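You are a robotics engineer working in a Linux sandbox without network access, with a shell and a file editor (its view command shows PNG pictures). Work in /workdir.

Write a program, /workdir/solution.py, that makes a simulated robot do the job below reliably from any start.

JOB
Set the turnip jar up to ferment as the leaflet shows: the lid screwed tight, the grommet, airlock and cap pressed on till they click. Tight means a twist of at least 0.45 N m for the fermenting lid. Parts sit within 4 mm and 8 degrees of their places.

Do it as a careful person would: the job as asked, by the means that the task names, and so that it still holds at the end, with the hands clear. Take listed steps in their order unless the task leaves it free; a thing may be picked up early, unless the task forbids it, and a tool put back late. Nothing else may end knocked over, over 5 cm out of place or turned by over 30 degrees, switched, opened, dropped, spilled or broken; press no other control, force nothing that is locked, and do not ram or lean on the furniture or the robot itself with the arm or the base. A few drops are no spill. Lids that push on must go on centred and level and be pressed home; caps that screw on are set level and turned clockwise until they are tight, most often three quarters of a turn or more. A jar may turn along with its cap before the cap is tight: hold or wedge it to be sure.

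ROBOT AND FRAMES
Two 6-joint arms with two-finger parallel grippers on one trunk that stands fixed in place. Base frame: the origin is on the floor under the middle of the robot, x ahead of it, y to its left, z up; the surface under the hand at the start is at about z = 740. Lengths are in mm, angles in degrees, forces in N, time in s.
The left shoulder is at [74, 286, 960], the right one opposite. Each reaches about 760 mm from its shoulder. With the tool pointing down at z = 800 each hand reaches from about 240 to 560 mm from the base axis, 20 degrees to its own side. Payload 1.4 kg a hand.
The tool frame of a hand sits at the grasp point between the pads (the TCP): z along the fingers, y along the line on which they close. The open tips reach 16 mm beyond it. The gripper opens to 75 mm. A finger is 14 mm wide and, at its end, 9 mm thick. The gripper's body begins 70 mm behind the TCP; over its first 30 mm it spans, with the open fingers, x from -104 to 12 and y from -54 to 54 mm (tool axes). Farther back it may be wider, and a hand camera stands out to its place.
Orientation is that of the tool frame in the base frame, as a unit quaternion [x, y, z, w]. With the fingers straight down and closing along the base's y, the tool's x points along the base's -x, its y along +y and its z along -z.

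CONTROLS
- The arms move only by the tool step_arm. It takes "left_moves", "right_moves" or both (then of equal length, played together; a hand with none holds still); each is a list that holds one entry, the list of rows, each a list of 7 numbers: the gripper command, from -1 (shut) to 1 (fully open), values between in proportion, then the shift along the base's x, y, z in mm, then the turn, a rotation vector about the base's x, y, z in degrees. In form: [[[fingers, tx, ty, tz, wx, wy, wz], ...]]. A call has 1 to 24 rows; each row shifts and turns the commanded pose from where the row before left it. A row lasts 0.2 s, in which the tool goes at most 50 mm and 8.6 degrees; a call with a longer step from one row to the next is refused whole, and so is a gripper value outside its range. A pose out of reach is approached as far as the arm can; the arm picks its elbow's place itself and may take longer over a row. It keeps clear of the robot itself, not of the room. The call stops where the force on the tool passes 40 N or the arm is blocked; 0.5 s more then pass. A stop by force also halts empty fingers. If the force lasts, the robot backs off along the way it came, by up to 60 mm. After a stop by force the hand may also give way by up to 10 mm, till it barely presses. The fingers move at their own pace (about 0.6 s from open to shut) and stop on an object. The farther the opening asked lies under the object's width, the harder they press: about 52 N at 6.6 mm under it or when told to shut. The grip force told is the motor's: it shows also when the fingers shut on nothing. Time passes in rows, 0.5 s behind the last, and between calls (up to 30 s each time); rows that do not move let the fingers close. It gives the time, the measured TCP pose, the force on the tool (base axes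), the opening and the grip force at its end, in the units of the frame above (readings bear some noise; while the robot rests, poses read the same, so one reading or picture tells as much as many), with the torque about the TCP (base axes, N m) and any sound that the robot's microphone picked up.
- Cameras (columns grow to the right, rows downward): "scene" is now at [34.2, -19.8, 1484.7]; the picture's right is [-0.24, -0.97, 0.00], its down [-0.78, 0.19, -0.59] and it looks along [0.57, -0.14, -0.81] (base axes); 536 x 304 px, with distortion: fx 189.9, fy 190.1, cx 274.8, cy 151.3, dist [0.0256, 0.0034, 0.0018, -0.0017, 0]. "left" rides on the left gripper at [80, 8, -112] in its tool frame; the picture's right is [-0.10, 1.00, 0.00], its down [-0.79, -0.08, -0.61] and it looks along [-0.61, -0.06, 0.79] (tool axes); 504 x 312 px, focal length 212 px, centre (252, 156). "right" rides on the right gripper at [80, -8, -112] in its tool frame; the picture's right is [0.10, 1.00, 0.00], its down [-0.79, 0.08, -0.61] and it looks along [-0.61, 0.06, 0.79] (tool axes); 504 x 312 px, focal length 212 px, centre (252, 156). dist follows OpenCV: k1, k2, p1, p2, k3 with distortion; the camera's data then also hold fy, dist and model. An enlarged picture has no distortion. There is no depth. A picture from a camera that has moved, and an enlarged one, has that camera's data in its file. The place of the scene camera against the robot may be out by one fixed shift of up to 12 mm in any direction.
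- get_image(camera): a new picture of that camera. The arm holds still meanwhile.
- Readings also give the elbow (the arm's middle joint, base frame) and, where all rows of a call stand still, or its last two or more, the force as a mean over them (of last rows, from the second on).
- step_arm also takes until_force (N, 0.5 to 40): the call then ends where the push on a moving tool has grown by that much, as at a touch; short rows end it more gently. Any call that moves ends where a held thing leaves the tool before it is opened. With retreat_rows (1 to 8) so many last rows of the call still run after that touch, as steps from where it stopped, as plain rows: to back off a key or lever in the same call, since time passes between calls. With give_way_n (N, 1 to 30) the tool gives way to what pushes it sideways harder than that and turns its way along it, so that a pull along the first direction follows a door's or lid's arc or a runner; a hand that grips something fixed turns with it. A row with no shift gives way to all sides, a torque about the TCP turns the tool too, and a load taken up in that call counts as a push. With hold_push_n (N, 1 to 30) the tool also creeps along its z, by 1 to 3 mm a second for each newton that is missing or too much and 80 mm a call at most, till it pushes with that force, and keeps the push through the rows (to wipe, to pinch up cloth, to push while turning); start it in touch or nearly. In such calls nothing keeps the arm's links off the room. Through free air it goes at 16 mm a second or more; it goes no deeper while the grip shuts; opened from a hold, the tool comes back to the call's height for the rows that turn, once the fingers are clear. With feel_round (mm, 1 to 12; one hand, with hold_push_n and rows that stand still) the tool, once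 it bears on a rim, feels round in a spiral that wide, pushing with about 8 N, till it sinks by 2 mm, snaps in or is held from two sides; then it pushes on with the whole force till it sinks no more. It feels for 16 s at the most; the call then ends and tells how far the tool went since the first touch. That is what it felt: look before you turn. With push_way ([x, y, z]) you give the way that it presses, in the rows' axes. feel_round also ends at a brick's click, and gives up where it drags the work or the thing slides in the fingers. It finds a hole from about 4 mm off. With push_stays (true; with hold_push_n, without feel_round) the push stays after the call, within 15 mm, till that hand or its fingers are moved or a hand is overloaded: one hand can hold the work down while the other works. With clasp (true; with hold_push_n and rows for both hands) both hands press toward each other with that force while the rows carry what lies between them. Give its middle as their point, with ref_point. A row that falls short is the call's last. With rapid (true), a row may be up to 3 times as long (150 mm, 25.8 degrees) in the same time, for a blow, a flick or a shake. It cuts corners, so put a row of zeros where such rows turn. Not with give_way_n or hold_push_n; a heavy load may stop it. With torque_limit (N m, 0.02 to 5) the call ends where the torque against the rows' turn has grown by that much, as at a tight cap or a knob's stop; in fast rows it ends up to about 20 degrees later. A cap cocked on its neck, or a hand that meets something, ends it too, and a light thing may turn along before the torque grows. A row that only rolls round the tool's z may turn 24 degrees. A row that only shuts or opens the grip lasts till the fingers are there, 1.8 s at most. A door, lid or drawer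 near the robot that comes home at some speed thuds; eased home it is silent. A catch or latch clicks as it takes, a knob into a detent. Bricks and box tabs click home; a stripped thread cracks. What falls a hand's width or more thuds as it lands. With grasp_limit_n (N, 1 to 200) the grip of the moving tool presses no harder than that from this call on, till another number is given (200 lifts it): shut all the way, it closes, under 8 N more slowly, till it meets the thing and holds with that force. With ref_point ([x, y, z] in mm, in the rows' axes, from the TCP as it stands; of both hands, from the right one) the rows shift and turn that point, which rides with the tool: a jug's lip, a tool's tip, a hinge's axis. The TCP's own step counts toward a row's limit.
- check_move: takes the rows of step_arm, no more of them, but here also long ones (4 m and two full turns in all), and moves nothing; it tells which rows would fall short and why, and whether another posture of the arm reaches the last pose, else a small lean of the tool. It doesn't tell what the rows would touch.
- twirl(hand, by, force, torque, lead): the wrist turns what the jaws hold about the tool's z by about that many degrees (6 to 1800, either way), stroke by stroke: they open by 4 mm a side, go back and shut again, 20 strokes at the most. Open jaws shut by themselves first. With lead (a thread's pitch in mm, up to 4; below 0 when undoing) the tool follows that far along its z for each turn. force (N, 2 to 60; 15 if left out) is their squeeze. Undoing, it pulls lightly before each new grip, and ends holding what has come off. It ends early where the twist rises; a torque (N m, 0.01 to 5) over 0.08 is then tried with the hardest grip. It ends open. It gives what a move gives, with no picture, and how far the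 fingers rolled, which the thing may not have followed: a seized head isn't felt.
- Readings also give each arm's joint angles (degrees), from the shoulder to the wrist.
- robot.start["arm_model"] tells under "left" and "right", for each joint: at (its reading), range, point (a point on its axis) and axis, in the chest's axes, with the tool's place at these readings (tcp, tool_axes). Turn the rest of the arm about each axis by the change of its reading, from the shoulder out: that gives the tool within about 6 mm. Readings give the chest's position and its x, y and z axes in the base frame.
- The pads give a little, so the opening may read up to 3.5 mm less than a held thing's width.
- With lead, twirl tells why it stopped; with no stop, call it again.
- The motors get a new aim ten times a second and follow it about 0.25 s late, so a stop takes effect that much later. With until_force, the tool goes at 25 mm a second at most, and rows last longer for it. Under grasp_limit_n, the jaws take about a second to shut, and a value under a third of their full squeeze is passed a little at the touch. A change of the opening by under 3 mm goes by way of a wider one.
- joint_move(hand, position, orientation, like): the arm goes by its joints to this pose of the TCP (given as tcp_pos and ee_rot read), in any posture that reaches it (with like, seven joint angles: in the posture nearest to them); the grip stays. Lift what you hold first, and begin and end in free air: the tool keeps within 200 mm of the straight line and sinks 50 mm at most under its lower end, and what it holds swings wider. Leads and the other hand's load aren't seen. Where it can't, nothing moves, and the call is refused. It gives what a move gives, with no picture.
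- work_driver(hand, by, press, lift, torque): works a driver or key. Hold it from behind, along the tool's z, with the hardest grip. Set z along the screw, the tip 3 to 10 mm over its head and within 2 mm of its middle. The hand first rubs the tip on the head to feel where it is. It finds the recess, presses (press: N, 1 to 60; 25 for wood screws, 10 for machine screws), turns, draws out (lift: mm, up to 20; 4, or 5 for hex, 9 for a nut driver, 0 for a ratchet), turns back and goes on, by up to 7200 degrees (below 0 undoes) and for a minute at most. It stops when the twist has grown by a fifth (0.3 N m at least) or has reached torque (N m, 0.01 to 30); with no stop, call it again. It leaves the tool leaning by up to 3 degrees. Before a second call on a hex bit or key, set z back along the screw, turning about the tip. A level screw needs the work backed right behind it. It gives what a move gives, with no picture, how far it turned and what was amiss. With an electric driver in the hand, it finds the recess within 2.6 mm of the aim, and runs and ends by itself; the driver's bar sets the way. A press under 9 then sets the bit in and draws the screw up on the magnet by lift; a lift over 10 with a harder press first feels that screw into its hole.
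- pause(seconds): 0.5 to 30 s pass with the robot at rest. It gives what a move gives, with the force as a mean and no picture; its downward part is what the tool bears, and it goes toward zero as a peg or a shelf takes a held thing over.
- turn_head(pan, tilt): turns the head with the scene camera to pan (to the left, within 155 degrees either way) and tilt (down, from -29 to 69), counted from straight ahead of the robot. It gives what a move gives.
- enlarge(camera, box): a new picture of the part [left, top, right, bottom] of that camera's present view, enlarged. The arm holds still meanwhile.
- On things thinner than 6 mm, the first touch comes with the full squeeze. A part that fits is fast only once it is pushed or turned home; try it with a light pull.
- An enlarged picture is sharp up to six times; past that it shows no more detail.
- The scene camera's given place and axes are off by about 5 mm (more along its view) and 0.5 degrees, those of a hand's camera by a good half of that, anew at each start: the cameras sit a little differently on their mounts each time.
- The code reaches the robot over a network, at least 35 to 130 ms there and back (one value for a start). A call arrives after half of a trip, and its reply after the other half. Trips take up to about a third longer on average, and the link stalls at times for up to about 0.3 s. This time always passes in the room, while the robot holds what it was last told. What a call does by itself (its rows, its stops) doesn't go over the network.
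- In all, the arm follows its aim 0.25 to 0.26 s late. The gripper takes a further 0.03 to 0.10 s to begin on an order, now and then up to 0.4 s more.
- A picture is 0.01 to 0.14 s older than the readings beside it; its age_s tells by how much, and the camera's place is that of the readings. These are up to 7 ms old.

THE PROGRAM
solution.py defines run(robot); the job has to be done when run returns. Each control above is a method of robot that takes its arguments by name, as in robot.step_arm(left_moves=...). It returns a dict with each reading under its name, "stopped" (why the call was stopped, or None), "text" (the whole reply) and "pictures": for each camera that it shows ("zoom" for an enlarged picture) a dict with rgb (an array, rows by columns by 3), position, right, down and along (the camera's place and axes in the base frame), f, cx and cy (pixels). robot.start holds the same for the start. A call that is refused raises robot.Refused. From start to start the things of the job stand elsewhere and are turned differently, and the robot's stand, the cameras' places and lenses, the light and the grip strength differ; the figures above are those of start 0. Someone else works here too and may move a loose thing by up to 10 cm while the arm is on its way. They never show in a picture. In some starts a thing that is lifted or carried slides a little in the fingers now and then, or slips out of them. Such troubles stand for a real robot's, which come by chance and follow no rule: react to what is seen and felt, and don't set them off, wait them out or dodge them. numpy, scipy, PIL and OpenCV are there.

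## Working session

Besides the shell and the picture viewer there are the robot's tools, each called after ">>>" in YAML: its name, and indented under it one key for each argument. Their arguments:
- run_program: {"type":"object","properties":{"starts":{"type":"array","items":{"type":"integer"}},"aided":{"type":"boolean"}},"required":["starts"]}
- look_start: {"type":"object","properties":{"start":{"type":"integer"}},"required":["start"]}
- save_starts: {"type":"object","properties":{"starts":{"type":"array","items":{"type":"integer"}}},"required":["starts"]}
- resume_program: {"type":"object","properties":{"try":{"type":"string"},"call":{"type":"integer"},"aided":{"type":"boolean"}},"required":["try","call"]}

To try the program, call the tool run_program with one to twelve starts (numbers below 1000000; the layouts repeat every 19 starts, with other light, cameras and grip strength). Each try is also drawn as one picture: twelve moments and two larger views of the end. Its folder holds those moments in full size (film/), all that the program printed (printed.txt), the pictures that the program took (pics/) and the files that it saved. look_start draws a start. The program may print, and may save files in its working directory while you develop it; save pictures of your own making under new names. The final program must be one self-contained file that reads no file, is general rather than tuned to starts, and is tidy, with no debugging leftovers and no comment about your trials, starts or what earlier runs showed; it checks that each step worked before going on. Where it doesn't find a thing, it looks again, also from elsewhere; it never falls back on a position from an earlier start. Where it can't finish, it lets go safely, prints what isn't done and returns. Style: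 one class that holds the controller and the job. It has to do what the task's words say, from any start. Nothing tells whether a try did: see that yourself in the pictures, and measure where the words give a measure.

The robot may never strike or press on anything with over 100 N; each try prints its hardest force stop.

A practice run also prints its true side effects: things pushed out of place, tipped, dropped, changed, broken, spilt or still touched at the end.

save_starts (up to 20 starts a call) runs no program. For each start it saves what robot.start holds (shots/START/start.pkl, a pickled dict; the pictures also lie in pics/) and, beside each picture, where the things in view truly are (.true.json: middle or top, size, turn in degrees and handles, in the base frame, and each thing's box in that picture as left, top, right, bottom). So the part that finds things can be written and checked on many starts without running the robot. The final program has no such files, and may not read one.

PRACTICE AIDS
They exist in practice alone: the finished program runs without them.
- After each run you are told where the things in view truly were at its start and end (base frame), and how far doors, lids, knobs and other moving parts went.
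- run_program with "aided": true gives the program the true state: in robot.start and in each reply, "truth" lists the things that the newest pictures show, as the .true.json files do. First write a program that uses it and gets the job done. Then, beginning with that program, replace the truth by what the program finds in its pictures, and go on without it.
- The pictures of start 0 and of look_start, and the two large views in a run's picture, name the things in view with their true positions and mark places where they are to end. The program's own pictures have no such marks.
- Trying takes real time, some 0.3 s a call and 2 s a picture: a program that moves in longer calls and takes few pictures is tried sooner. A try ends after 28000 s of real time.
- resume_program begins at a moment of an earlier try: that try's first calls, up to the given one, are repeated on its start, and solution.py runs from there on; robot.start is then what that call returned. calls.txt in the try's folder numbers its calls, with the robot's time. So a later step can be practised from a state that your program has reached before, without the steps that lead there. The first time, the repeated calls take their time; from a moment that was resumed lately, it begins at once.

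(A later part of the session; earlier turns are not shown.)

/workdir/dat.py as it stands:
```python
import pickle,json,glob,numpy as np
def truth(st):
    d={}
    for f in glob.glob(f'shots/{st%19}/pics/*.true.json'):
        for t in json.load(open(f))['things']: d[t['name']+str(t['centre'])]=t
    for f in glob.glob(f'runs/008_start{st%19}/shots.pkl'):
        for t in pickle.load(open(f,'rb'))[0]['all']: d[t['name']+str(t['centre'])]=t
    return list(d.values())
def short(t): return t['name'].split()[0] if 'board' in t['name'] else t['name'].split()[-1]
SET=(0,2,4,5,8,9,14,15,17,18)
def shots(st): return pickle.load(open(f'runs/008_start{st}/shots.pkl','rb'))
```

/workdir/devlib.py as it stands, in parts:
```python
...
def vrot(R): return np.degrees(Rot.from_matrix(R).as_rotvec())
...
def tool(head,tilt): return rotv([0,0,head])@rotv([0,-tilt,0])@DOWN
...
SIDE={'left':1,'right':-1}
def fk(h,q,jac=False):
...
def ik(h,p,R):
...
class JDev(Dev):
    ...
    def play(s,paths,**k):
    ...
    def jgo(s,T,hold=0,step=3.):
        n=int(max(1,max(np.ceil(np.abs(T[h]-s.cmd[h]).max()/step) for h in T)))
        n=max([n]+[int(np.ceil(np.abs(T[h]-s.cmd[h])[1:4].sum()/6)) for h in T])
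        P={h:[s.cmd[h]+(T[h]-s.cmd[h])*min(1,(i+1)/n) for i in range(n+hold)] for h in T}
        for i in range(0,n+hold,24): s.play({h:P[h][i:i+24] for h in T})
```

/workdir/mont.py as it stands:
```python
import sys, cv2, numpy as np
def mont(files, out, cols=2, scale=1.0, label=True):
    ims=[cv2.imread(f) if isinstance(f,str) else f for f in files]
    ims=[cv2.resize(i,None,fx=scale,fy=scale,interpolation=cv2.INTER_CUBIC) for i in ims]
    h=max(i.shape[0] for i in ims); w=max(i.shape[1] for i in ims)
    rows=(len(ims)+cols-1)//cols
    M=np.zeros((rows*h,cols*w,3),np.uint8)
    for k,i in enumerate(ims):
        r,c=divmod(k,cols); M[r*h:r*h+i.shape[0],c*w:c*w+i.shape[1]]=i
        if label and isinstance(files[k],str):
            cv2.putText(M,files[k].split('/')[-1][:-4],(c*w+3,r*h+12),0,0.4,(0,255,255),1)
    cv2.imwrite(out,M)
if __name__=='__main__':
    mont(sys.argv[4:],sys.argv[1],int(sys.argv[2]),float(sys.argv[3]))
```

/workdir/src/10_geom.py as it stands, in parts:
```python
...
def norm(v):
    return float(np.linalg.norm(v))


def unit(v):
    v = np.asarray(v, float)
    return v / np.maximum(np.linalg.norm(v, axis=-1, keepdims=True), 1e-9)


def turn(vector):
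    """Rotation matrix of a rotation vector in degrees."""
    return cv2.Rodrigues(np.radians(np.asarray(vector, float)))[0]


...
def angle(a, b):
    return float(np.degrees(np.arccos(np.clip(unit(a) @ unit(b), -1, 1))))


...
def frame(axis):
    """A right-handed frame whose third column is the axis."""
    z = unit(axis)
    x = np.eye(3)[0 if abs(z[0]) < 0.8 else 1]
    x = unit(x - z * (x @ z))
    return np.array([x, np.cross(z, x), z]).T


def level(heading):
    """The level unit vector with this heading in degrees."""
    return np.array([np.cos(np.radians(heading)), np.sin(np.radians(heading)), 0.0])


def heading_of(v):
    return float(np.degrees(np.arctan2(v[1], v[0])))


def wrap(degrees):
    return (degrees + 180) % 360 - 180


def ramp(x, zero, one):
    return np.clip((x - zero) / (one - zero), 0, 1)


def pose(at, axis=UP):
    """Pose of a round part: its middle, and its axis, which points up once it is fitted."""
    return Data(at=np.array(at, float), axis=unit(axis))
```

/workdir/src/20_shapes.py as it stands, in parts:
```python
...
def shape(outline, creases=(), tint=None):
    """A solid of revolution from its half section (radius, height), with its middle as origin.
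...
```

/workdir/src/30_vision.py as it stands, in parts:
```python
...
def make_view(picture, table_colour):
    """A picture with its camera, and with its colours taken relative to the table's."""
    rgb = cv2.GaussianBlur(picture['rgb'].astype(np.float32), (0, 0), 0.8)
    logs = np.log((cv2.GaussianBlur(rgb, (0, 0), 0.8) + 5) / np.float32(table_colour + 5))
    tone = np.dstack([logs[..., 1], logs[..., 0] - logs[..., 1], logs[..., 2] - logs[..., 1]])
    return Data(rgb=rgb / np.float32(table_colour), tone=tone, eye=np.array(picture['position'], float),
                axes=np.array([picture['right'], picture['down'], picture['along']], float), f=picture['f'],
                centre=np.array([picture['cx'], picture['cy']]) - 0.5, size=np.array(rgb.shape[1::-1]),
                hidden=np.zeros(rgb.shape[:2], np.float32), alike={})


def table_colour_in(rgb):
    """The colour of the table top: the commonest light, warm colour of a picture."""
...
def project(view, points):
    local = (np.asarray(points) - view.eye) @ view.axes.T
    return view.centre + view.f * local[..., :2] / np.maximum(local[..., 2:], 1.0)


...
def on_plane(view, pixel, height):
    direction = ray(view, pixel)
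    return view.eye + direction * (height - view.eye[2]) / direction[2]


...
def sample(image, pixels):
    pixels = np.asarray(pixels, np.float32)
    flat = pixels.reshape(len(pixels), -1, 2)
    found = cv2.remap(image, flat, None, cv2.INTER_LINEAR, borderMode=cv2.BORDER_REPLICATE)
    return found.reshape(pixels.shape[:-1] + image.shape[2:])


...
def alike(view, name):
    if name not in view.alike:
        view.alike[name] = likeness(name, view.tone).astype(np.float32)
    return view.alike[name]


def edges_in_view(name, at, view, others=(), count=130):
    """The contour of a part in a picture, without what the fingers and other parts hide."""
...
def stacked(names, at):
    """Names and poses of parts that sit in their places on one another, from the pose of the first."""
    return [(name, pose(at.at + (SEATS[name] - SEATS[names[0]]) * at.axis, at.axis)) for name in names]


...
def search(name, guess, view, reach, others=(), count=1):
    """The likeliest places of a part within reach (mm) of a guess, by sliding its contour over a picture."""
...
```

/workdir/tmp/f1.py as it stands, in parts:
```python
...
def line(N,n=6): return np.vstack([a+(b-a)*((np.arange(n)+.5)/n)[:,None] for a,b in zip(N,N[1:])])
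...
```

View /workdir/tmp/a.png

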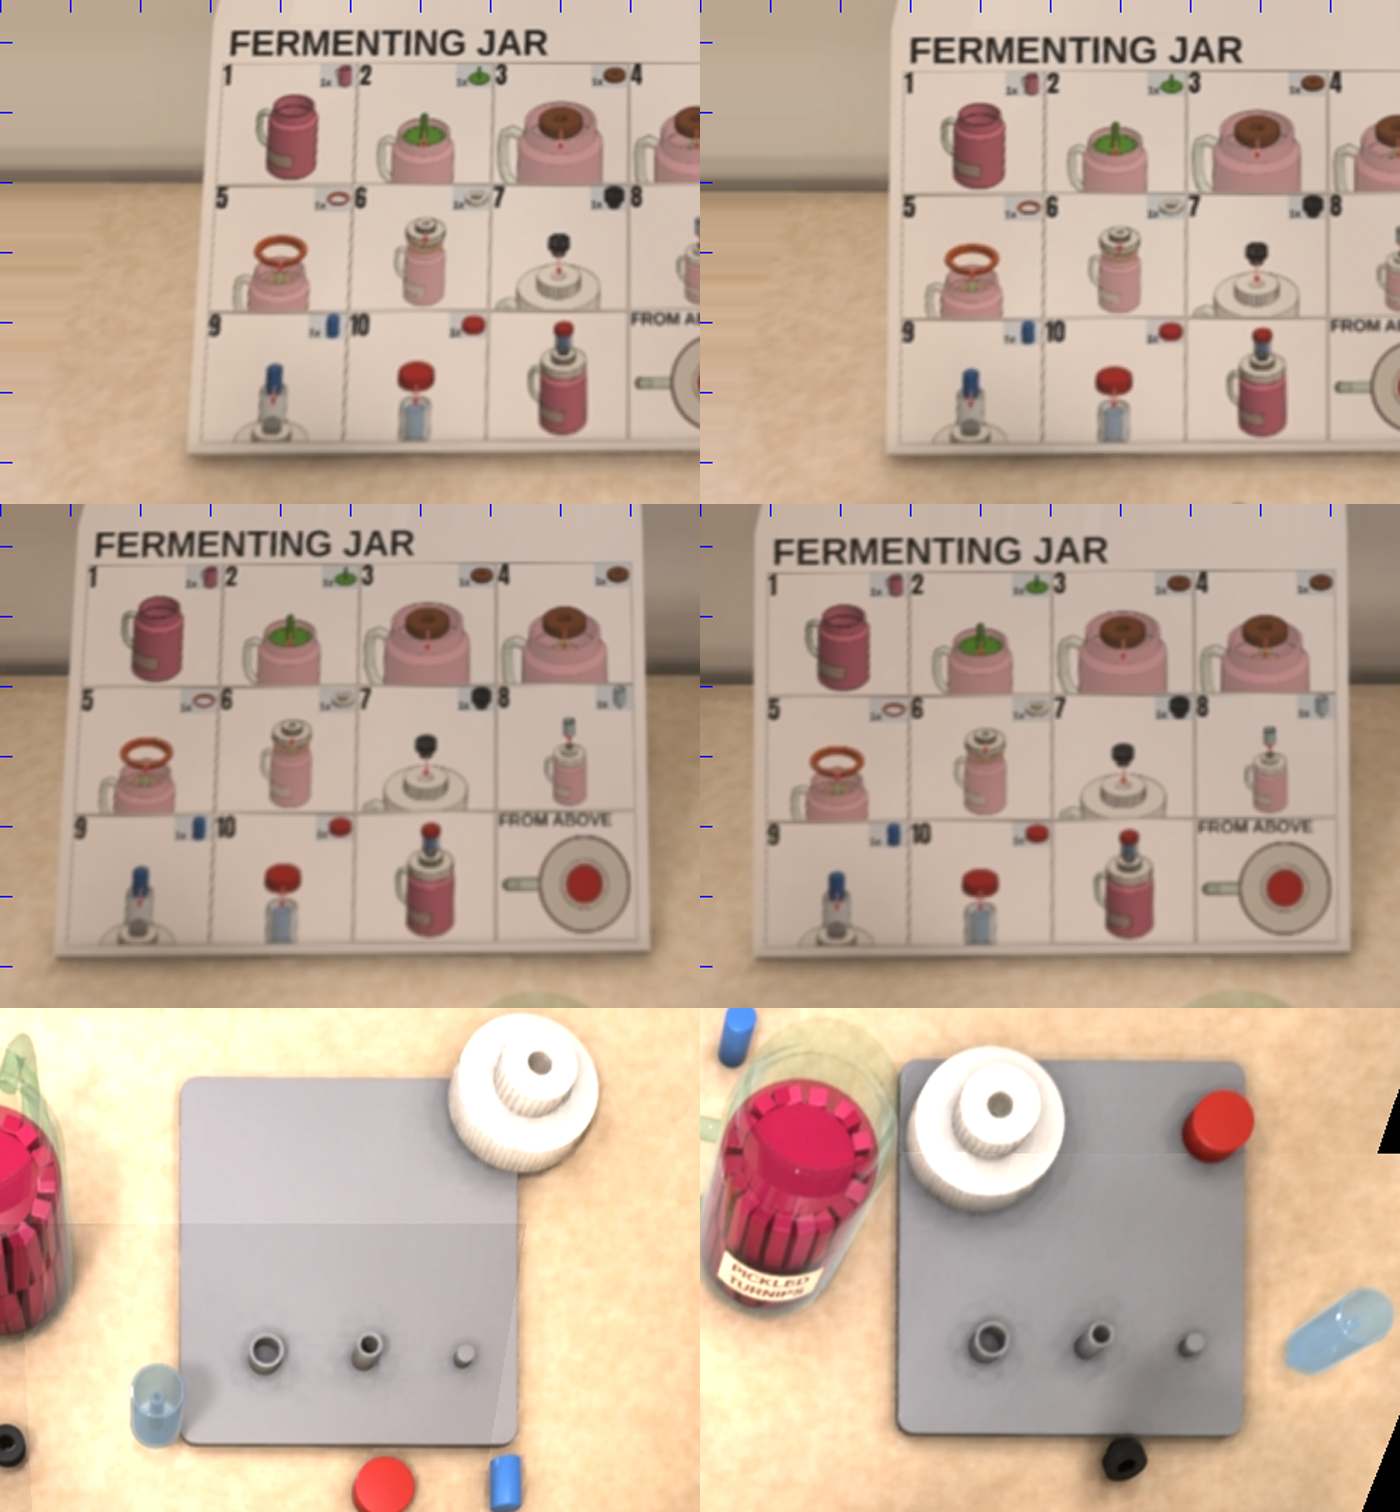

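```bash
cd /workdir && cat > src/32_survey.py <<'E'


# ---------------------------------------------------------------- finding things

LEAFLET_LEAN = 30.0
PEGS = (((-70, 60), 14, 13), ((-70, -10), 11, 21), ((-70, -80), 8, 10))


def rest_poses(name):
    """The ways a part can rest on a level surface: tilt of its axis, and height of its middle."""
    section = SHAPES[name].section
    hull = cv2.convexHull(np.float32(np.vstack([section, section * [-1, 1]])))[:, 0]
    found = []
    for a, b in zip(hull, np.roll(hull, -1, 0)):
        along = unit(b - a)
        down = np.array([along[1], -along[0]])
        if a @ along < -1 and b @ along > 1 and down[0] > -1e-6:
            found.append((round(float(np.degrees(np.arctan2(abs(down[0]), -down[1])))), float(a @ down)))
    return sorted(found, key=lambda rest: (rest[0] > 0, -rest[0]))[:None if name != 'weight' else 1] + (
        [(90, SHAPES[name].radius)] if name == 'weight' else [])


def resting_guesses(name, eye, through, ground):
    """Poses in which a part could rest on the ground, with its middle on the ray through a point."""
    guesses = []
    for tilt, height in rest_poses(name):
        middle = eye + (through - eye) * (ground + height - eye[2]) / (through[2] - eye[2])
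        for heading in range(0, 360, 45) if 0 < tilt < 180 else [0]:
            guesses.append(pose(middle, turn([0, 0, heading]) @ turn([0, tilt, 0]) @ UP))
    return guesses


def top_view(pictures, table_colour):
    """Pictures from one eye joined into a view straight down, a millimetre to the pixel on the table."""
    eye = np.array(pictures[0]['position'], float)
    top = dict(position=eye, right=[0, -1, 0], down=[-1, 0, 0], along=[0, 0, -1], f=eye[2] - TABLE,
               cx=640 - eye[1], cy=900 - eye[0])
    lens = lambda p: np.array([[p['f'], 0, p['cx'] - 0.5], [0, p['f'], p['cy'] - 0.5], [0, 0, 1]]) @ np.array(
        [p['right'], p['down'], p['along']], float)
    total, weight = np.zeros((740, 1280, 3), np.float32), np.zeros((740, 1280), np.float32)
    for picture in pictures:
        warp = lambda image: cv2.warpPerspective(image, lens(top) @ np.linalg.inv(lens(picture)), (1280, 740))
        inset = cv2.distanceTransform(np.pad(np.ones(np.array(picture['rgb'].shape[:2]) - 4, np.uint8), 2), 2, 3)
        rgb, share = warp(np.float32(picture['rgb'])), warp(np.minimum(inset, 20)) * np.float32(picture['f'] / 1e3) ** 6
        both = (share > 0) & (weight > 0)
        if both.sum() > 500:
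            rgb *= np.median(total[both] / weight[both, None] / (rgb[both] + 0.5), axis=0)
        total += rgb * share[..., None]
        weight += share
    view = make_view(dict(top, rgb=total / np.maximum(weight, 1e-9)[..., None]), table_colour)
    view.hidden = cv2.dilate(np.float32(weight == 0), np.ones((7, 7)))
    return view


def best_place(view, cues, middle, span):
    """Place (x, y, heading) of a rigid thing at which its points gather the most from their cue images."""
    for step in (10.0, 4.0, 1.5):
        images = [cv2.GaussianBlur(image, (0, 0), 0.4 * step) for image, _ in cues]
        steps = (step, step, step / 3.5)
        xs, ys, headings = (m + np.arange(-(s // d), s // d + 1) * d for m, s, d in zip(middle, span, steps))
        grid = np.array([(x, y, TABLE) for x in xs for y in ys])
        scores = np.array([sum(sample(image, project(view, grid[:, None] + points @ turn([0, 0, h]).T)).mean(1)
                               for image, (_, points) in zip(images, cues)) for h in headings])
        i, k = np.unravel_index(scores.argmax(), scores.shape)
        middle, span = (*grid[k, :2], headings[i]), 1.5 * np.array(steps)
    return Data(at=grid[k], axes=turn([0, 0, headings[i]]))


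def leaflet_points(across, up):
    across, up = np.broadcast_arrays(across, up)
    lean = np.radians(LEAFLET_LEAN)
    return np.stack([up * np.sin(lean), across, up * np.cos(lean)], -1).reshape(-1, 3)


def find_leaflet(top):
    """The middle of the leaflet's foot, by the lines of its grid."""
    light = np.log(top.rgb[..., 1] + 0.05)
    lines = [np.minimum(cv2.morphologyEx(light, cv2.MORPH_BLACKHAT, np.ones(size)), 0.1) for size in ((1, 9), (9, 1))]
    lines = [(line - cv2.blur(line, size)) * (1 - top.hidden) for line, size in zip(lines, ((25, 1), (1, 25)))]
    columns = leaflet_points(101.0 * np.arange(-2, 3)[:, None], np.linspace(15, 110, 10))
    rows = leaflet_points(np.linspace(-195, 195, 20), np.array([[2], [100.0]]))
    pink = np.float32(top.tone[..., 1] > 0.25) * (top.tone[..., 2] > 0) * np.float32(0.01)
    jars = leaflet_points(np.array([-150, -50, 50]), np.array([125, 125, 45]))
    return best_place(top, [(lines[0], columns), (lines[1], rows), (pink, jars)], (670, 0, 0), (130, 250, 15))


def find_board(top, white):
    """The middle of the white or the grey board."""
    light, u, v = cv2.split(top.tone)
    plain = ramp(np.hypot(u + 0.11, v - 0.2), 0.19, 0.11)
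    like = np.float32(plain * (ramp(light, -0.15, 0.0) if white else ramp(light, 0.0, -0.15) * ramp(light, -1.3, -1)))
    frame_of = lambda grow: np.array([p for s in np.linspace(-0.9, 0.9, 9) for k in (-1, 1) for p in (
        (k * (130 + grow), 120 * s, BOARD), (130 * s, k * (120 + grow), BOARD))])
    cues = [(like, np.vstack([frame_of(-4), frame_of(-40)])), (-0.7 * like, frame_of(4))]
    return best_place(top, cues, (480, 230 if white else -230, 0), (150, 230, 15))


def table_edge(top):
    """The x of the table's near edge, where the darker floor begins."""
    light = np.percentile(top.tone[380:730, 300:980, 0], 60, axis=1)
    return float(on_plane(top, (640, 380 + np.argmax(light[:-6] - light[6:]) + 3), TABLE)[0])


def fill(view, mask, points, value):
    hull = cv2.convexHull(np.int32(project(view, points).clip(-9000, 9000).round()))
    cv2.fillConvexPoly(mask, hull, value)


def ring_points(name, at, grow=0.0):
    """Points on all the circles of a part."""
    a = np.linspace(0, 2 * np.pi, 16, endpoint=False)
    rings = [np.stack([(r + grow) * np.cos(a), (r + grow) * np.sin(a), z + 0 * a], 1) for r, z in SHAPES[name].section]
    return np.vstack(rings) @ frame(at.axis).T + at.at


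def patches(name, view, allowed, distance):
    """Middles of the patches that have a part's colour and about its size, the likeliest first."""
    body, size = SHAPES[name], distance / view.f
    mask = np.uint8(cv2.GaussianBlur(alike(view, name) * allowed, (0, 0), max(1.2 / size, 0.6)) > 0.5)
    whole = body.radius * (1.6 * body.radius + 1.3 * body.height) / size ** 2
    found = []
    for outline in cv2.findContours(mask, cv2.RETR_EXTERNAL, cv2.CHAIN_APPROX_SIMPLE)[0]:
        hull = cv2.moments(cv2.convexHull(outline))
        if 0.1 * whole < hull['m00'] < 4 * whole:
            found.append((abs(np.log(hull['m00'] / whole / 1.2)), hull['m10'] / hull['m00'], hull['m01'] / hull['m00']))
    return [np.array(patch[1:]) for patch in sorted(found)]


def best_fit(name, guesses, view, others=(), slack=6.0, height=4.0, enough=np.inf):
    """The best of the fits from several guesses; those that rest as the first does are a little preferred."""
    best = None
    for guess in guesses:
        found = fit(name, guess, [view], others, slack, lean=15.0, play=(30.0, 30.0, height))
        found.merit = found.evidence / max(found.seen, 0.6) - 0.03 * (angle(guess.axis, guesses[0].axis) > 30)
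        if best is None or found.merit > best.merit:
            best = found
        if best.score > enough:
            break
    return best
E
cat > tmp/s1.py <<'E'
import sys; sys.path.insert(0,'/workdir')
from vdev import *
exec(open('src/32_survey.py').read())
for n in SHAPES: print(n,[(a,round(b,1)) for a,b in rest_poses(n)])
ims=[]
for st in SET:
    S=shots(st); col=table_colour_in(S[2]['rgb']); t0=time.time(); top=top_view([S[i] for i in (2,1,3,5,4,6,7)],col); t1=time.time()
    L=find_leaflet(top); t2=time.time(); W=find_board(top,True); G=find_board(top,False); e=table_edge(top); t3=time.time()
    T={short(t):t for t in truth(st)}
    print(st,L.at,round(heading_of(L.axes[:,0]),1),(W.at-T['white']['centre'])[:2],round(heading_of(W.axes[:,0])-T['white']['yaw']-90,1),(G.at-T['grey']['centre'])[:2],round(heading_of(G.axes[:,0]),1),round(e),np.diff([t0,t1,t2,t3]))
    im=np.uint8(np.clip(top.rgb[...,::-1]*[130,160,190],0,255)).copy()
    cv2.polylines(im,[np.int32(project(top,leaflet_points(np.array([-210,210,210,-210]),np.array([0,0,300,300]))@L.axes.T+L.at))],True,(0,0,255),2)
    for B in (W,G): cv2.polylines(im,[np.int32(project(top,np.array([[130,120,8],[-130,120,8],[-130,-120,8],[130,-120,8]])@B.axes.T+B.at))],True,(255,0,0),2)
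    cv2.line(im,(0,int(900-e)),(1280,int(900-e)),(0,255,0),2)
    ims.append(im)
mont(ims[:9],'tmp/a.png',3,0.4)
E
python tmp/s1.py
```

```text
jar [(0, 75.0), (180, 75.0), (90, 52.0)]
turnips [(0, 47.0), (180, 47.0), (90, 44.5)]
follower [(0, 24.0), (180, 24.0), (127, 17.3)]
weight [(0, 7.0), (90, np.float64(27.0))]
gasket [(0, 4.9), (180, 4.9)]
lid [(0, 17.9), (180, 17.9), (90, 50.0)]
grommet [(0, 10.6), (180, 10.6), (59, 11.2)]
cup [(0, 34.2), (180, 34.2), (90, 18.0)]
bell [(0, 17.0), (180, 17.0), (90, 10.5)]
cap [(0, 7.0), (180, 7.0), (90, 21.0)]
0 [672.5 -27.5 740. ] -6.0 [ 3.  -2.5] 0.3 [ 4.  -6.5] 0.0 193 [0.68 0.16 0.33]
2 [684. 240. 740.] 1.0 [16.5  3. ] -0.3 [15.5 -5. ] 0.0 193 [0.62 0.17 0.38]
4 [ 732.5 -180.   740. ] 5.7 [7.5 4.5] -1.0 [-0.5  0.5] -0.7 192 [0.4  0.17 0.37]
5 [640.   21.5 740. ] 1.1 [ -1.5 -37. ] -0.9 [-3.5 -9. ] -0.4 192 [0.51 0.23 0.45]
8 [ 738.5 -116.   740. ] 3.0 [ 4.  -7.5] 0.4 [ 5.5 -9. ] 0.0 193 [0.43 0.15 0.36]
9 [641.5 -38.5 740. ] -5.4 [ 1.5 -8. ] -0.4 [ 0. -9.] 0.0 193 [0.57 0.19 0.36]
14 [684. 120. 740.] 0.7 [ 16.  114.5] 0.4 [0.  2.5] 0.0 193 [0.48 0.2  0.37]
15 [631.5 -17.  740. ] 3.3 [16. -2.] 0.3 [ 4.  -9.5] -0.4 192 [0.37 0.15 0.38]
17 [ 760. -180.  740.] 7.9 [2. 5.] 1.0 [8.  0.5] 1.0 193 [0.38 0.16 0.31]
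18 [637.5  -2.5 740. ] 10.0 [4.  2.5] 0.1 [ 1.5 -2.5] -0.4 192 [0.41 0.16 0.33]
```

View /workdir/tmp/a.png

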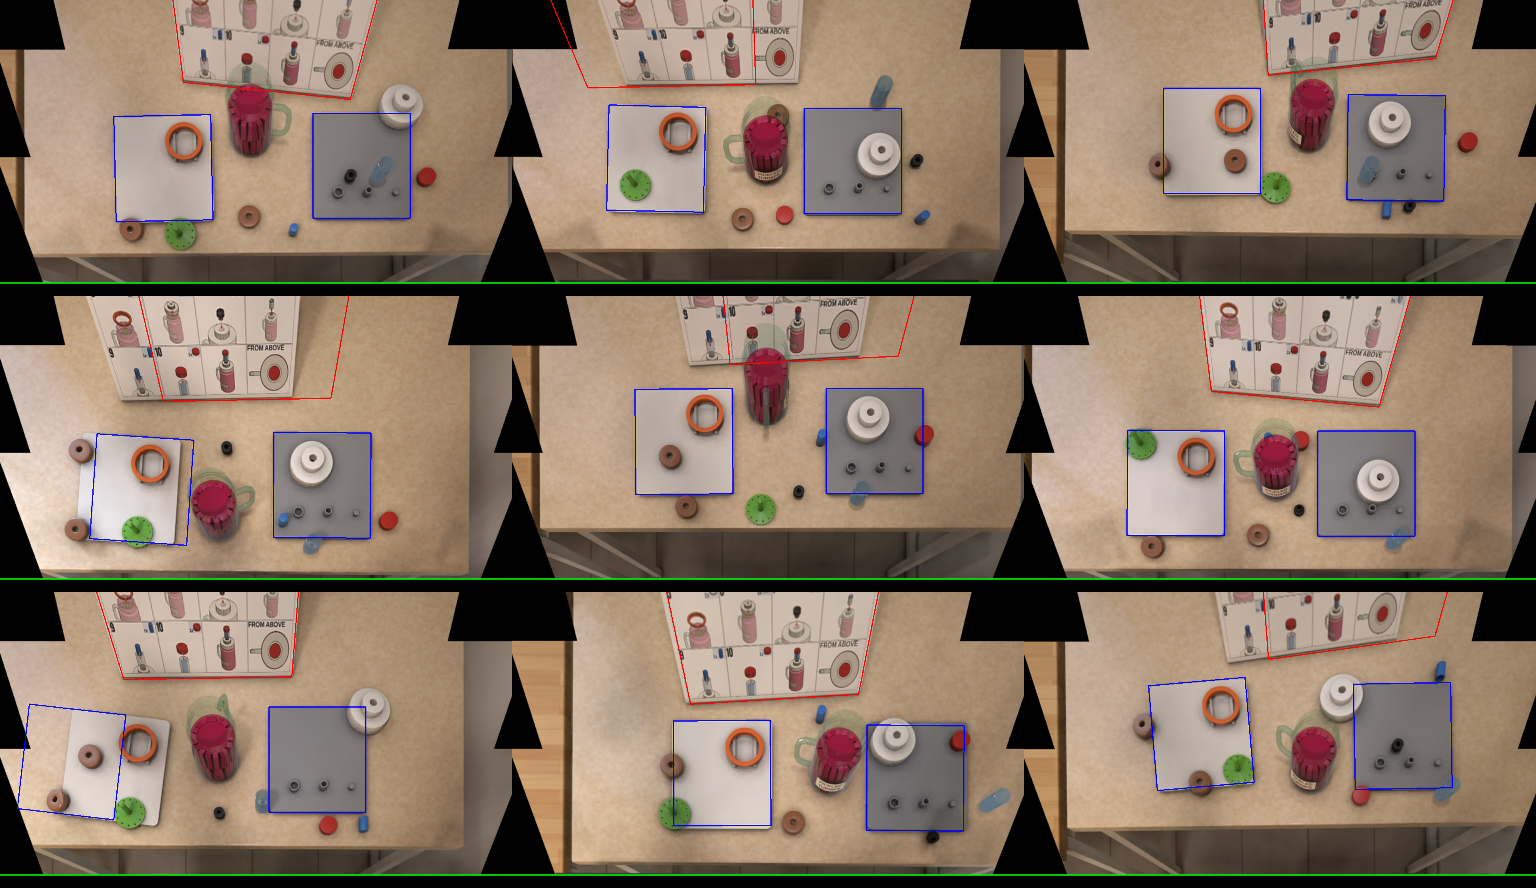

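```bash
cd /workdir && python - <<'E'
s=open('src/32_survey.py').read()
a=s.index("    pink = "); b=s.index("def fill(")
s=s[:a]+'''    ink = np.minimum(cv2.blur(abs(light - cv2.blur(light, (9, 9))) * (1 - top.hidden), (35, 35)), 0.04)
    panels = leaflet_points(101.0 * np.arange(-1.5, 2)[:, None], np.array([45, 130]))
    beside = leaflet_points(np.array([[-255], [255]]), np.array([45, 130]))
    cues = [(lines[0], columns), (lines[1], rows), (2 * ink, panels), (-2 * ink, beside)]
    return best_place(top, cues, (670, 0, 0), (130, 250, 15))


def find_board(top, white):
    """The middle of the white or the grey board, which are both bluer than the table."""
    light, u, v = cv2.split(top.tone)
    blue = cv2.GaussianBlur(v - u, (0, 0), 1.5)
    plain = ramp(np.hypot(u + 0.11, v - 0.2), 0.22, 0.14)
    shade = ramp(light, -0.15, 0.0) if white else ramp(light, 0.0, -0.15) * ramp(light, -1.3, -1)
    along = np.linspace(-0.9, 0.9, 14)
    cues = [(np.float32(plain * shade), np.array([(110 * a, 100 * b, BOARD) for a in along[::3] for b in along[::3]]))]
    for side in (-1, 1):
        inward = [np.clip(side * np.gradient(blue, axis=k) / 0.012, -1, 1) * (1 - top.hidden) for k in (0, 1)]
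        cues.append((inward[0], np.array([(130 * side, 120 * a, BOARD) for a in along])))
        cues.append((inward[1], np.array([(130 * a, 120 * side, BOARD) for a in along])))
    return best_place(top, cues, (480, 240 if white else -240, 0), (150, 200, 15))


def table_edge(top):
    """The x of the table's near edge, where the darker floor begins."""
    light = np.percentile(top.tone[420:, 300:980, 0], 60, axis=1)
    dark = np.append(light < np.median(light[:60]) - 0.4, True)
    return float(on_plane(top, (640, 420 + np.argmax(dark)), TABLE)[0])


'''+s[b:]
s=s.replace('''    return sorted(found, key=lambda rest: (rest[0] > 0, -rest[0]))[:None if name != 'weight' else 1] + (
        [(90, SHAPES[name].radius)] if name == 'weight' else [])''','''    return [rest for rest in sorted(found, key=lambda rest: (rest[0] > 0, -rest[0]))
            if name != 'weight' or rest[0] < 180]''')
s+='''

def allowed_ground(view, leaflet, edge):
    """Mask of where a picture shows the table top, in front of the leaflet and beside it."""
    mask = np.zeros(view.hidden.shape, np.float32)
    corners = np.array([(x, y, z) for x in (edge, 780) for y in (-620, 620) for z in (TABLE + 2, TABLE + 70)])
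    outline = np.vstack([np.linspace(a, b, 12) for a, b in itertools.combinations(corners, 2)])
    fill(view, mask, outline[(outline - view.eye) @ view.axes[2] > 20], 1.0)
    sheet = leaflet_points(np.linspace(-212, 212, 9)[:, None], np.linspace(10, 305, 6)) @ leaflet.axes.T + leaflet.at
    sheet = sheet[(sheet - view.eye) @ view.axes[2] > 20]
    if len(sheet) > 2:
        fill(view, mask, sheet, 0.0)
    return mask * (1 - view.hidden)


def find_jar(view, guess, reach, lean=1.0, height=4.0):
    """The jar in a picture: roughly by the turnips in it, then by its glass."""
    inside = pose(guess.at + (SEATS['turnips'] - SEATS['jar']) * guess.axis, guess.axis)
    inside = fit('turnips', search('turnips', inside, view, reach)[0], [view], (), 10.0, lean, (30.0, 30.0, height))
    rough = pose(inside.at + (SEATS['jar'] - SEATS['turnips']) * inside.axis, inside.axis)
    rough = fit(['jar', 'turnips'], rough, [view], (), 5.0, lean, (30.0, 30.0, height))
    return fit('jar', rough, [view], (), 2.0, lean, (30.0, 30.0, height))


HANDLE = np.array([(58, 22), (72, 22), (84, 13), (88, 0), (88, -16), (84, -28), (72, -38), (58, -38)], float)


def find_handle(view, jar):
    """Heading of the jar's handle, which is greener than what lies beside it."""
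    tint = np.float32(view.tone @ np.float32(SHAPES['jar'].tint))
    headings = np.arange(0, 360, 1.0)
    at = lambda turned, grow: sample(tint, project(view, np.array(
        [jar.at + np.outer(HANDLE[:, 0] + grow, level(h + turned)) + np.outer(HANDLE[:, 1], UP) for h in headings])))
    ridge = np.maximum(*(at(0, 0) - np.maximum(at(*a), at(*b)) for a, b in (((9, 0), (-9, 0)), ((0, 13), (0, -13)))))
    score = np.clip(ridge, -0.05, 0.12).mean(1)
    score = sum(np.roll(score, k) for k in range(-3, 4)) / 7
    return float(headings[score.argmax()]), float(score.max())


def find_part(name, view, allowed, ground, others):
    """The places where a picture of the table shows a part, the likeliest first."""
    distance = abs((view.eye[2] - TABLE) / min(view.axes[2, 2], -0.5))
    height = SHAPES[name].height / 2
    spots = [on_plane(view, pixel, TABLE + height + 4) for pixel in patches(name, view, allowed, distance)[:4]]
    if name == 'lid':
        spots = [on_plane(view, view.size * share, TABLE + height + 4) for share in itertools.product(
            (0.2, 0.4, 0.6, 0.8), (0.35, 0.7))]
        spots = sorted((search(name, pose(spot), view, 150.0)[0] for spot in spots), key=lambda place: -place.score)
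        spots = [spot.at for spot in spots[:4]]
    found = []
    for spot in spots:
        place = best_fit(name, resting_guesses(name, view.eye, spot, ground(spot)), view, others, enough=0.8)
        if place.merit > 0.0 and sample(allowed, project(view, place.at)[None])[0] > 0.5:
            if all(norm(place.at - other.at) > SHAPES[name].radius for other in found):
                found.append(place)
    return sorted(found, key=lambda place: -place.merit)
'''
open('src/32_survey.py','w').write(s)
E
cat > tmp/s1.py <<'E'
import sys; sys.path.insert(0,'/workdir')
from vdev import *
exec(open('src/32_survey.py').read())
ims=[]
for st in SET:
    S=shots(st); col=table_colour_in(S[2]['rgb']); t0=time.time(); top=top_view([S[i] for i in (2,1,3,5,4,6,7)],col); t1=time.time()
    L=find_leaflet(top); W=find_board(top,True); G=find_board(top,False); e=table_edge(top); t2=time.time()
    T={short(t):t for t in truth(st)}; sh=(G.at-T['grey']['centre'])*[1,1,0]
    al=allowed_ground(top,L,e)
    px=patches('turnips',top,al,745)[0]; j=find_jar(top,pose(on_plane(top,px,793)+[0,0,22]),30); hd=find_handle(top,j)
    print(st,'W',(W.at-T['white']['centre']-sh)[:2],round(e),'jar %.2f'%j.score,j.at-T['jar']['centre']-21.5*level(T['jar']['yaw'])-sh,round(wrap(hd[0]-T['jar']['yaw']-180)),round(hd[1],3))
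    im=np.uint8(np.clip(top.rgb[...,::-1]*[130,160,190],0,255)).copy()
    cv2.polylines(im,[np.int32(project(top,leaflet_points(np.array([-210,210,210,-210]),np.array([0,0,300,300]))@L.axes.T+L.at))],True,(0,0,255),2)
    tu=stacked(['jar','turnips'],j)[1]; fill(top,al,ring_points(*tu,2),0.)
    gr=lambda p:740+8*any((abs((p-B.at)@B.axes)[:2]<[130,120]).all() for B in (W,G))
    out=''
    for n in list(SHAPES)[2:]:
        t1=time.time(); F=find_part(n,top,al,(lambda p:756.) if n=='gasket' else gr,[tu]); out+=f' {n[:3]}:'
        for f in F:
            t=min([t for t in truth(st) if short(t)==n],key=lambda t:norm(f.at-t['centre'])); d=norm((f.at-t['centre']-sh)[:2])
            out+=f"[{f.merit:.2f} d{d:.0f}"+(f" T{angle(f.axis,UP):.0f}/{t['tilt']}" if abs(angle(f.axis,UP)-t['tilt'])>12 else '')+']'
            for q in edges_in_view(n,f,top).pixels: cv2.circle(im,tuple(np.int32(q)),1,(0,255,255))
    print('   ',out,round(time.time()-t2,1))
    ims.append(im)
mont(ims[:9],'tmp/a.png',3,0.4)
E
python tmp/s1.py
```

```text
0 W [-2.5  4.5] 267 jar 0.82 [-3.78  2.46  4.16] 1 0.071
     fol:[0.57 d6] wei:[0.65 d4][0.41 d7] gas:[1.07 d5] lid:[0.94 d4] gro:[0.77 d2] cup:[0.33 d2] bel:[0.28 d1 T175/0] cap:[0.71 d5] 8.0
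2 W [1. 6.] 277 jar 0.84 [-5.04  3.19  8.2 ] -4 0.078
     fol:[0.53 d7] wei:[0.65 d5] gas:[1.07 d5] lid:[0.84 d3] gro:[0.76 d2] cup:[0.26 d6] bel:[0.39 d7 T167/0] cap:[0.65 d3] 6.4
4 W [5.  2.5] 316 jar 0.85 [0.8  0.75 3.1 ] -2 0.065
     fol:[0.50 d3] wei:[0.78 d5][0.58 d10] gas:[1.09 d4] lid:[0.91 d0] gro:[0.73 d2] cup:[0.28 d1] bel:[0.55 d1] cap:[0.80 d4] 7.7
5 W [5.5 5.5] 210 jar 0.85 [-1.82  1.57  9.36] 1 0.092
     fol:[0.53 d5] wei:[0.56 d10][0.43 d9] gas:[1.10 d3] lid:[0.98 d1] gro:[0.71 d3] cup:[0.41 d0] bel:[0.45 d4] cap:[0.73 d3] 8.7
8 W [0.  1.5] 403 jar 0.74 [-1.63  0.68  2.15] 0 0.116
     fol: wei:[0.76 d2] gas:[1.10 d2] lid:[0.91 d0] gro:[0.71 d1] cup:[0.35 d12 T180/0] bel:[0.41 d7 T164/0] cap:[0.68 d9] 8.5
9 W [0. 0.] 217 jar 0.80 [-2.18 -0.74  2.99] -1 0.083
     fol:[0.57 d3] wei:[0.67 d2][0.58 d1] gas:[1.10 d1] lid:[0.88 d3] gro:[0.53 d5 T163/180] cup:[0.34 d4] bel: cap:[0.26 d2] 9.0
14 W [2.  5.5] 258 jar 0.92 [-3.33  0.66  7.76] 2 0.028
     fol:[0.53 d5] wei:[0.64 d6][0.42 d15] gas:[1.09 d3] lid:[0.98 d2] gro:[0.68 d3] cup:[0.30 d1] bel:[0.41 d3] cap:[0.65 d2] 8.5
15 W [ 3. 10.] 222 jar 0.82 [-6.03  7.55 16.05] -2 0.077
     fol:[0.47 d14] wei:[0.57 d13 T99/0][0.54 d9] gas:[1.00 d10] lid:[0.68 d3] gro:[0.53 d4] cup:[0.40 d8] bel:[0.45 d9] cap:[0.75 d5] 12.1
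17 W [-6.   4.5] 314 jar 0.91 [-5.42  3.07  5.52] 0 0.087
     fol:[0.54 d7] wei:[0.63 d7][0.43 d9] gas:[1.03 d8] lid:[0.85 d3] gro:[0.76 d1] cup:[0.31 d4] bel:[0.61 d8] cap:[0.55 d1] 9.9
18 W [1. 2.] 216 jar 0.86 [-1.85 -0.32  5.9 ] 0 0.095
     fol:[0.59 d1] wei:[0.71 d4][0.53 d4] gas:[1.14 d1] lid:[1.02 d3] gro:[0.64 d4] cup:[0.37 d7 T180/0] bel:[0.43 d9 T166/0] cap:[0.67 d2] 9.5
```

```bash
cd /workdir && sed -i 's/    light = np.percentile(top.tone\[420:, 300:980, 0\], 60, axis=1)/    light = np.percentile(top.tone[420:, 200:1080, 0], 80, axis=1)/; s/    dark = np.append(light < np.median(light\[:60\]) - 0.4, True)/    dark = np.append(light < -0.4, True)/' src/32_survey.py
grep -ih -m3 "short\|refus" runs/00*/printed.txt | cut -c1-600 | head -8; for f in runs/00[1-7]*/solution.py; do grep -l check_move $f; done; head -c 1500 runs/008_start8/calls.txt; python -c "
import pickle
s=pickle.load(open('shots/0/start.pkl','rb')); print({k:(v if k not in('pictures','arm_model','text') else '...') for k,v in s.items()}); print(s['pictures']['scene'].keys())"; sed -n '/^def run/,$p' solution.py | head -40
```

```text
Refused: row 1 steps farther than a row can; nothing moved
Refused: row 1 steps farther than a row can; nothing moved
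1 3.4 s step_arm
2 4.7 s turn_head
3 4.8 s get_image
4 4.9 s enlarge
5 5.0 s enlarge
6 5.1 s enlarge
7 5.2 s enlarge
8 5.4 s enlarge
9 5.5 s enlarge
10 5.6 s enlarge
11 5.7 s enlarge
12 8.1 s step_arm
13 9.9 s step_arm
14 10.0 s enlarge
15 10.1 s enlarge
16 12.4 s step_arm
17 12.5 s enlarge
18 12.6 s enlarge
19 14.6 s step_arm
20 15.4 s step_arm
21 20.2 s step_arm
22 21.4 s step_arm
23 21.5 s get_image
24 21.6 s enlarge
25 22.5 s step_arm
26 25.7 s step_arm
27 28.3 s step_arm
28 28.4 s get_image
29 28.5 s enlarge
30 30.8 s step_arm
31 32.9 s step_arm
32 34.1 s step_arm
33 34.2 s get_image
34 34.3 s enlarge
35 35.1 s step_arm
36 37.9 s step_arm
37 41.0 s step_arm
38 41.1 s get_image
39 41.2 s enlarge
40 43.6 s step_arm
41 45.2 s step_arm
42 48.0 s step_arm
43 48.1 s get_image
44 48.3 s enlarge
45 50.7 s step_arm
46 53.7 s step_arm
47 54.5 s step_arm
48 58.1 s step_arm
49 60.9 s step_arm
50 61.0 s get_image
51 61.1 s enlarge
52 63.5 s step_arm
53 64.9 s step_arm
54 67.6 s step_arm
55 67.7 s get_image
56 67.8 s enlarge
57 70.0 s step_arm
58 72.4 s step_arm
59 75.0 s step_arm
60 75.1 s get_image
61 75.2 s enlarge
62 77.2 s step_arm
63 79.5 s step_arm
64 80.8 s step_arm
65 80.8 s get_image
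66 81.0 s enlarge
67 81.8 s step_arm
68 83.2 s step_arm
69 86.0 s step_arm
70 86.1 s get_image
71 86.2 s enlarge
72 88.6 s step_arm
73 92.4 s step_arm
74 93.7 s step_arm
75 93.8 s get_image
76 93.9 s enlarge
77 95.0 s step_arm
{'stopped': None, 'text': '...', 'time_s': 0.0, 'left_tcp_pos': [268.1, 48.2, 1005.7], 'left_ee_rot': [0.006, 1.0, -0.001, 0.003], 'left_force': [-0.4, -0.7, 0.6], 'left_moment': [-0.03, -0.02, 0.01], 'left_finger_gap': 75.1, 'left_grip_force': 0.1, 'left_joint angles': [45.1, 19.0, 0.0, 76.3, 84.4, 90.1, 44.4], 'left_elbow': [132.9, 224.8, 1212.0], 'right_tcp_pos': [285.8, -174.7, 1003.9], 'right_ee_rot': [-0.009, 1.0, -0.003, 0.004], 'right_force': [-0.8, 0.5, 0.9], 'right_moment': [0.0, 0.0, 0.01], 'right_finger_gap': 75.0, 'right_grip_force': 0.1, 'right_joint angles': [25.3, 5.6, 0.0, 93.3, 81.0, 90.5, 24.3], 'right_elbow': [98.1, -278.9, 1219.7], 'chest position': [-0.2, -0.2, 960.0], 'chest axes': [[1.0, 0.0004, 0.0], [-0.0004, 1.0, 0.0], [0.0, 0.0, 1.0]], 'head pan, tilt': [-13.8, 53.7], 'pictures': '...', 'arm_model': '...'}
dict_keys(['position', 'right', 'down', 'along', 'f', 'cx', 'cy', 'fy', 'dist', 'model', 'age_s', 'rgb'])
def run(robot):
    d=JDev(robot)
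    park={h:ik(h,[290,375*s,1100],tool(12*s,35)) for h,s in SIDE.items()}
    d.jgo(park,2,step=5)
    d.last=robot.turn_head(pan=0,tilt=60)
    f=d.pic('scene','scene_full'); T={}
    def note(p):
        for t in p['truth']: T[t['name']+str(t['centre'])]=t
    note(f)
    for x in (330,570):
        for y in (330,0,-360):
            note(d.zoom('scene','tile',f,[x,y,750],290))
    note(d.zoom('scene','tile',f,[700,0,850],480))
    jar=[t for t in T.values() if 'turnip' in t['name']][0]['centre']
    d.zoom('scene','s_jar',f,np.array(jar)+[0,0,20],200)
    d.jgo({h:ik(h,[330,330*s,960],tool(0,10)) for h,s in SIDE.items()},2,step=5)
    for g in (1,-1):
        d.g={'left':g,'right':g}; d.play({h:[d.cmd[h]]*6 for h in SIDE})
        for h in SIDE: d.pic(h,f'fing{g}',[162,100,342,212])
    d.g={'left':1,'right':1}
    things=[t for t in T.values() if 'board' not in t['name'] and 'leaflet' not in t['name']]
    for h in SIDE:
        o='left' if h=='right' else 'right'; d.jgo({o:park[o]},step=5)
        for t in sorted(things,key=lambda t:t['centre'][1]):
            X=np.array(t['centre'],float); isjar='turnip' in t['name']
            if not isjar and (X[1]>jar[1])!=(h=='left'): continue
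            if isjar: X[2]=870
            hd=np.degrees(np.arctan2(X[1]-300*SIDE[h],X[0]-60)); r=np.hypot(X[1]-300*SIDE[h],X[0]-60)
            for tl in np.arange(np.clip((r-260)/8,0,35),60,5):
                R=tool(hd,tl); P=X-R[:,2]*65
                near=np.hypot(*(X[:2]-jar[:2]))<190
                if near: P[2]=935
                if ik(h,P,R) is not None and ik(h,[P[0],P[1],935],R) is not None and ik(h,[P[0],P[1],935],R)[3]<86: break
            else: continue
            q,R0=d.pose(h)
            for a,b in(([q[0],q[1],max(q[2],935)],R0),([P[0],P[1],935],R),(P,R)):
                if ik(h,a,b) is not None: d.jgo({h:ik(h,a,b)},2 if a is P else 0,step=5)
            f=d.pic(h,t['name']+'_full'); f['thing']=t; p=d.zoom(h,t['name'],f,X,max(t['size'])+50); p['thing']=t
        q,R0=d.pose(h)
        if ik(h,[q[0],q[1],935],R0) is not None: d.jgo({h:ik(h,[q[0],q[1],935],R0)},step=5)
```

```bash
cd /workdir && cat devlib.py > solution.py && cat >> solution.py <<'E'
def run(robot):
    d=JDev(robot); out={'hyst':[],'app':[],'chk':[]}
    P=[(300,850,10),(420,900,35),(520,1000,40),(600,950,48),(520,800,35)]
    SG=np.array([1,1,-1,1,1,1.])
    def both(f): return {h:f(h) for h in SIDE}
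    for r,z,tl in P:
        Q=both(lambda h:ik(h,[60+r*np.cos(.35),SIDE[h]*(300+r*np.sin(.35)*0.5),z+40],tool(10*SIDE[h],tl)))
        d.jgo(Q,step=5); rd=[]
        for s in (1,-1):
            d.play(both(lambda h:[Q[h]+s*SG*a for a in (1.5,3,4,4,3,2,1,0,0)])); rd.append(both(d.q))
        band=both(lambda h:(rd[0][h]-rd[1][h])*SG/2)
        for h in SIDE: out['hyst'].append((h,Q[h],band[h],(rd[0][h]+rd[1][h])/2-Q[h]))
        if r in (300,520):
          for mode in range(4):
            w=np.array([.5,1,-1,-1,1,1,-1,-1,1,1,-1,-1,1,1,-1,-1,0]); amp=np.linspace(1.5,.7,17)
            d.play(both(lambda h:[Q[h]+SG*band[h]*a for a in w*amp])); q0=both(d.q)
            def path(h):
                p,R=fk(h,Q[h]); qs=[ik(h,p-[0,0,25*min(1,(i+1)/8)],R) for i in range(16)]
                if mode==0: return [q+band[h]*np.clip((qs[-1]-Q[h])/.1,-1,1) for q in qs[:10]]
                am=[0,1.0,1.2,1.4][mode]*np.r_[np.ones(10),np.linspace(1,.7,6)]; 
                return [q+SG*band[h]*a*k for q,a,k in zip(qs,am,w[:16])]+[qs[-1]]
            d.play(both(path))
            for h in SIDE: out['app'].append((h,r,mode,fk(h,d.q(h))[0]-fk(h,q0[h])[0]+[0,0,25],fk(h,q0[h])[0]-fk(h,Q[h])[0]))
            d.jgo(Q)
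    d.jgo(both(lambda h:ik(h,[330,330*SIDE[h],900],tool(0,10))),step=5)
    if abs(robot.start['left_tcp_pos'][0]-268.1)<.2:
        p0,R0=fk('left',d.cmd['left']); n=0
        for z in (752,810):
          for yaw in (-40,0,30):
            for tl in (-20,0,20,40,60):
                for r in range(170,420,25):
                    p=np.array([60+r*np.cos(np.radians(yaw)),300+r*np.sin(np.radians(yaw)),z]); R=tool(yaw,tl)
                    c=robot.check_move(left_moves=[[[1,*map(float,p-p0),*map(float,vrot(R@R0.T))]]])
                    out['chk'].append((z,yaw,tl,r,{k:v for k,v in c.items() if k!='pictures'}))
    pickle.dump(out,open('out.pkl','wb'))
E
```

```text
(no output)
```

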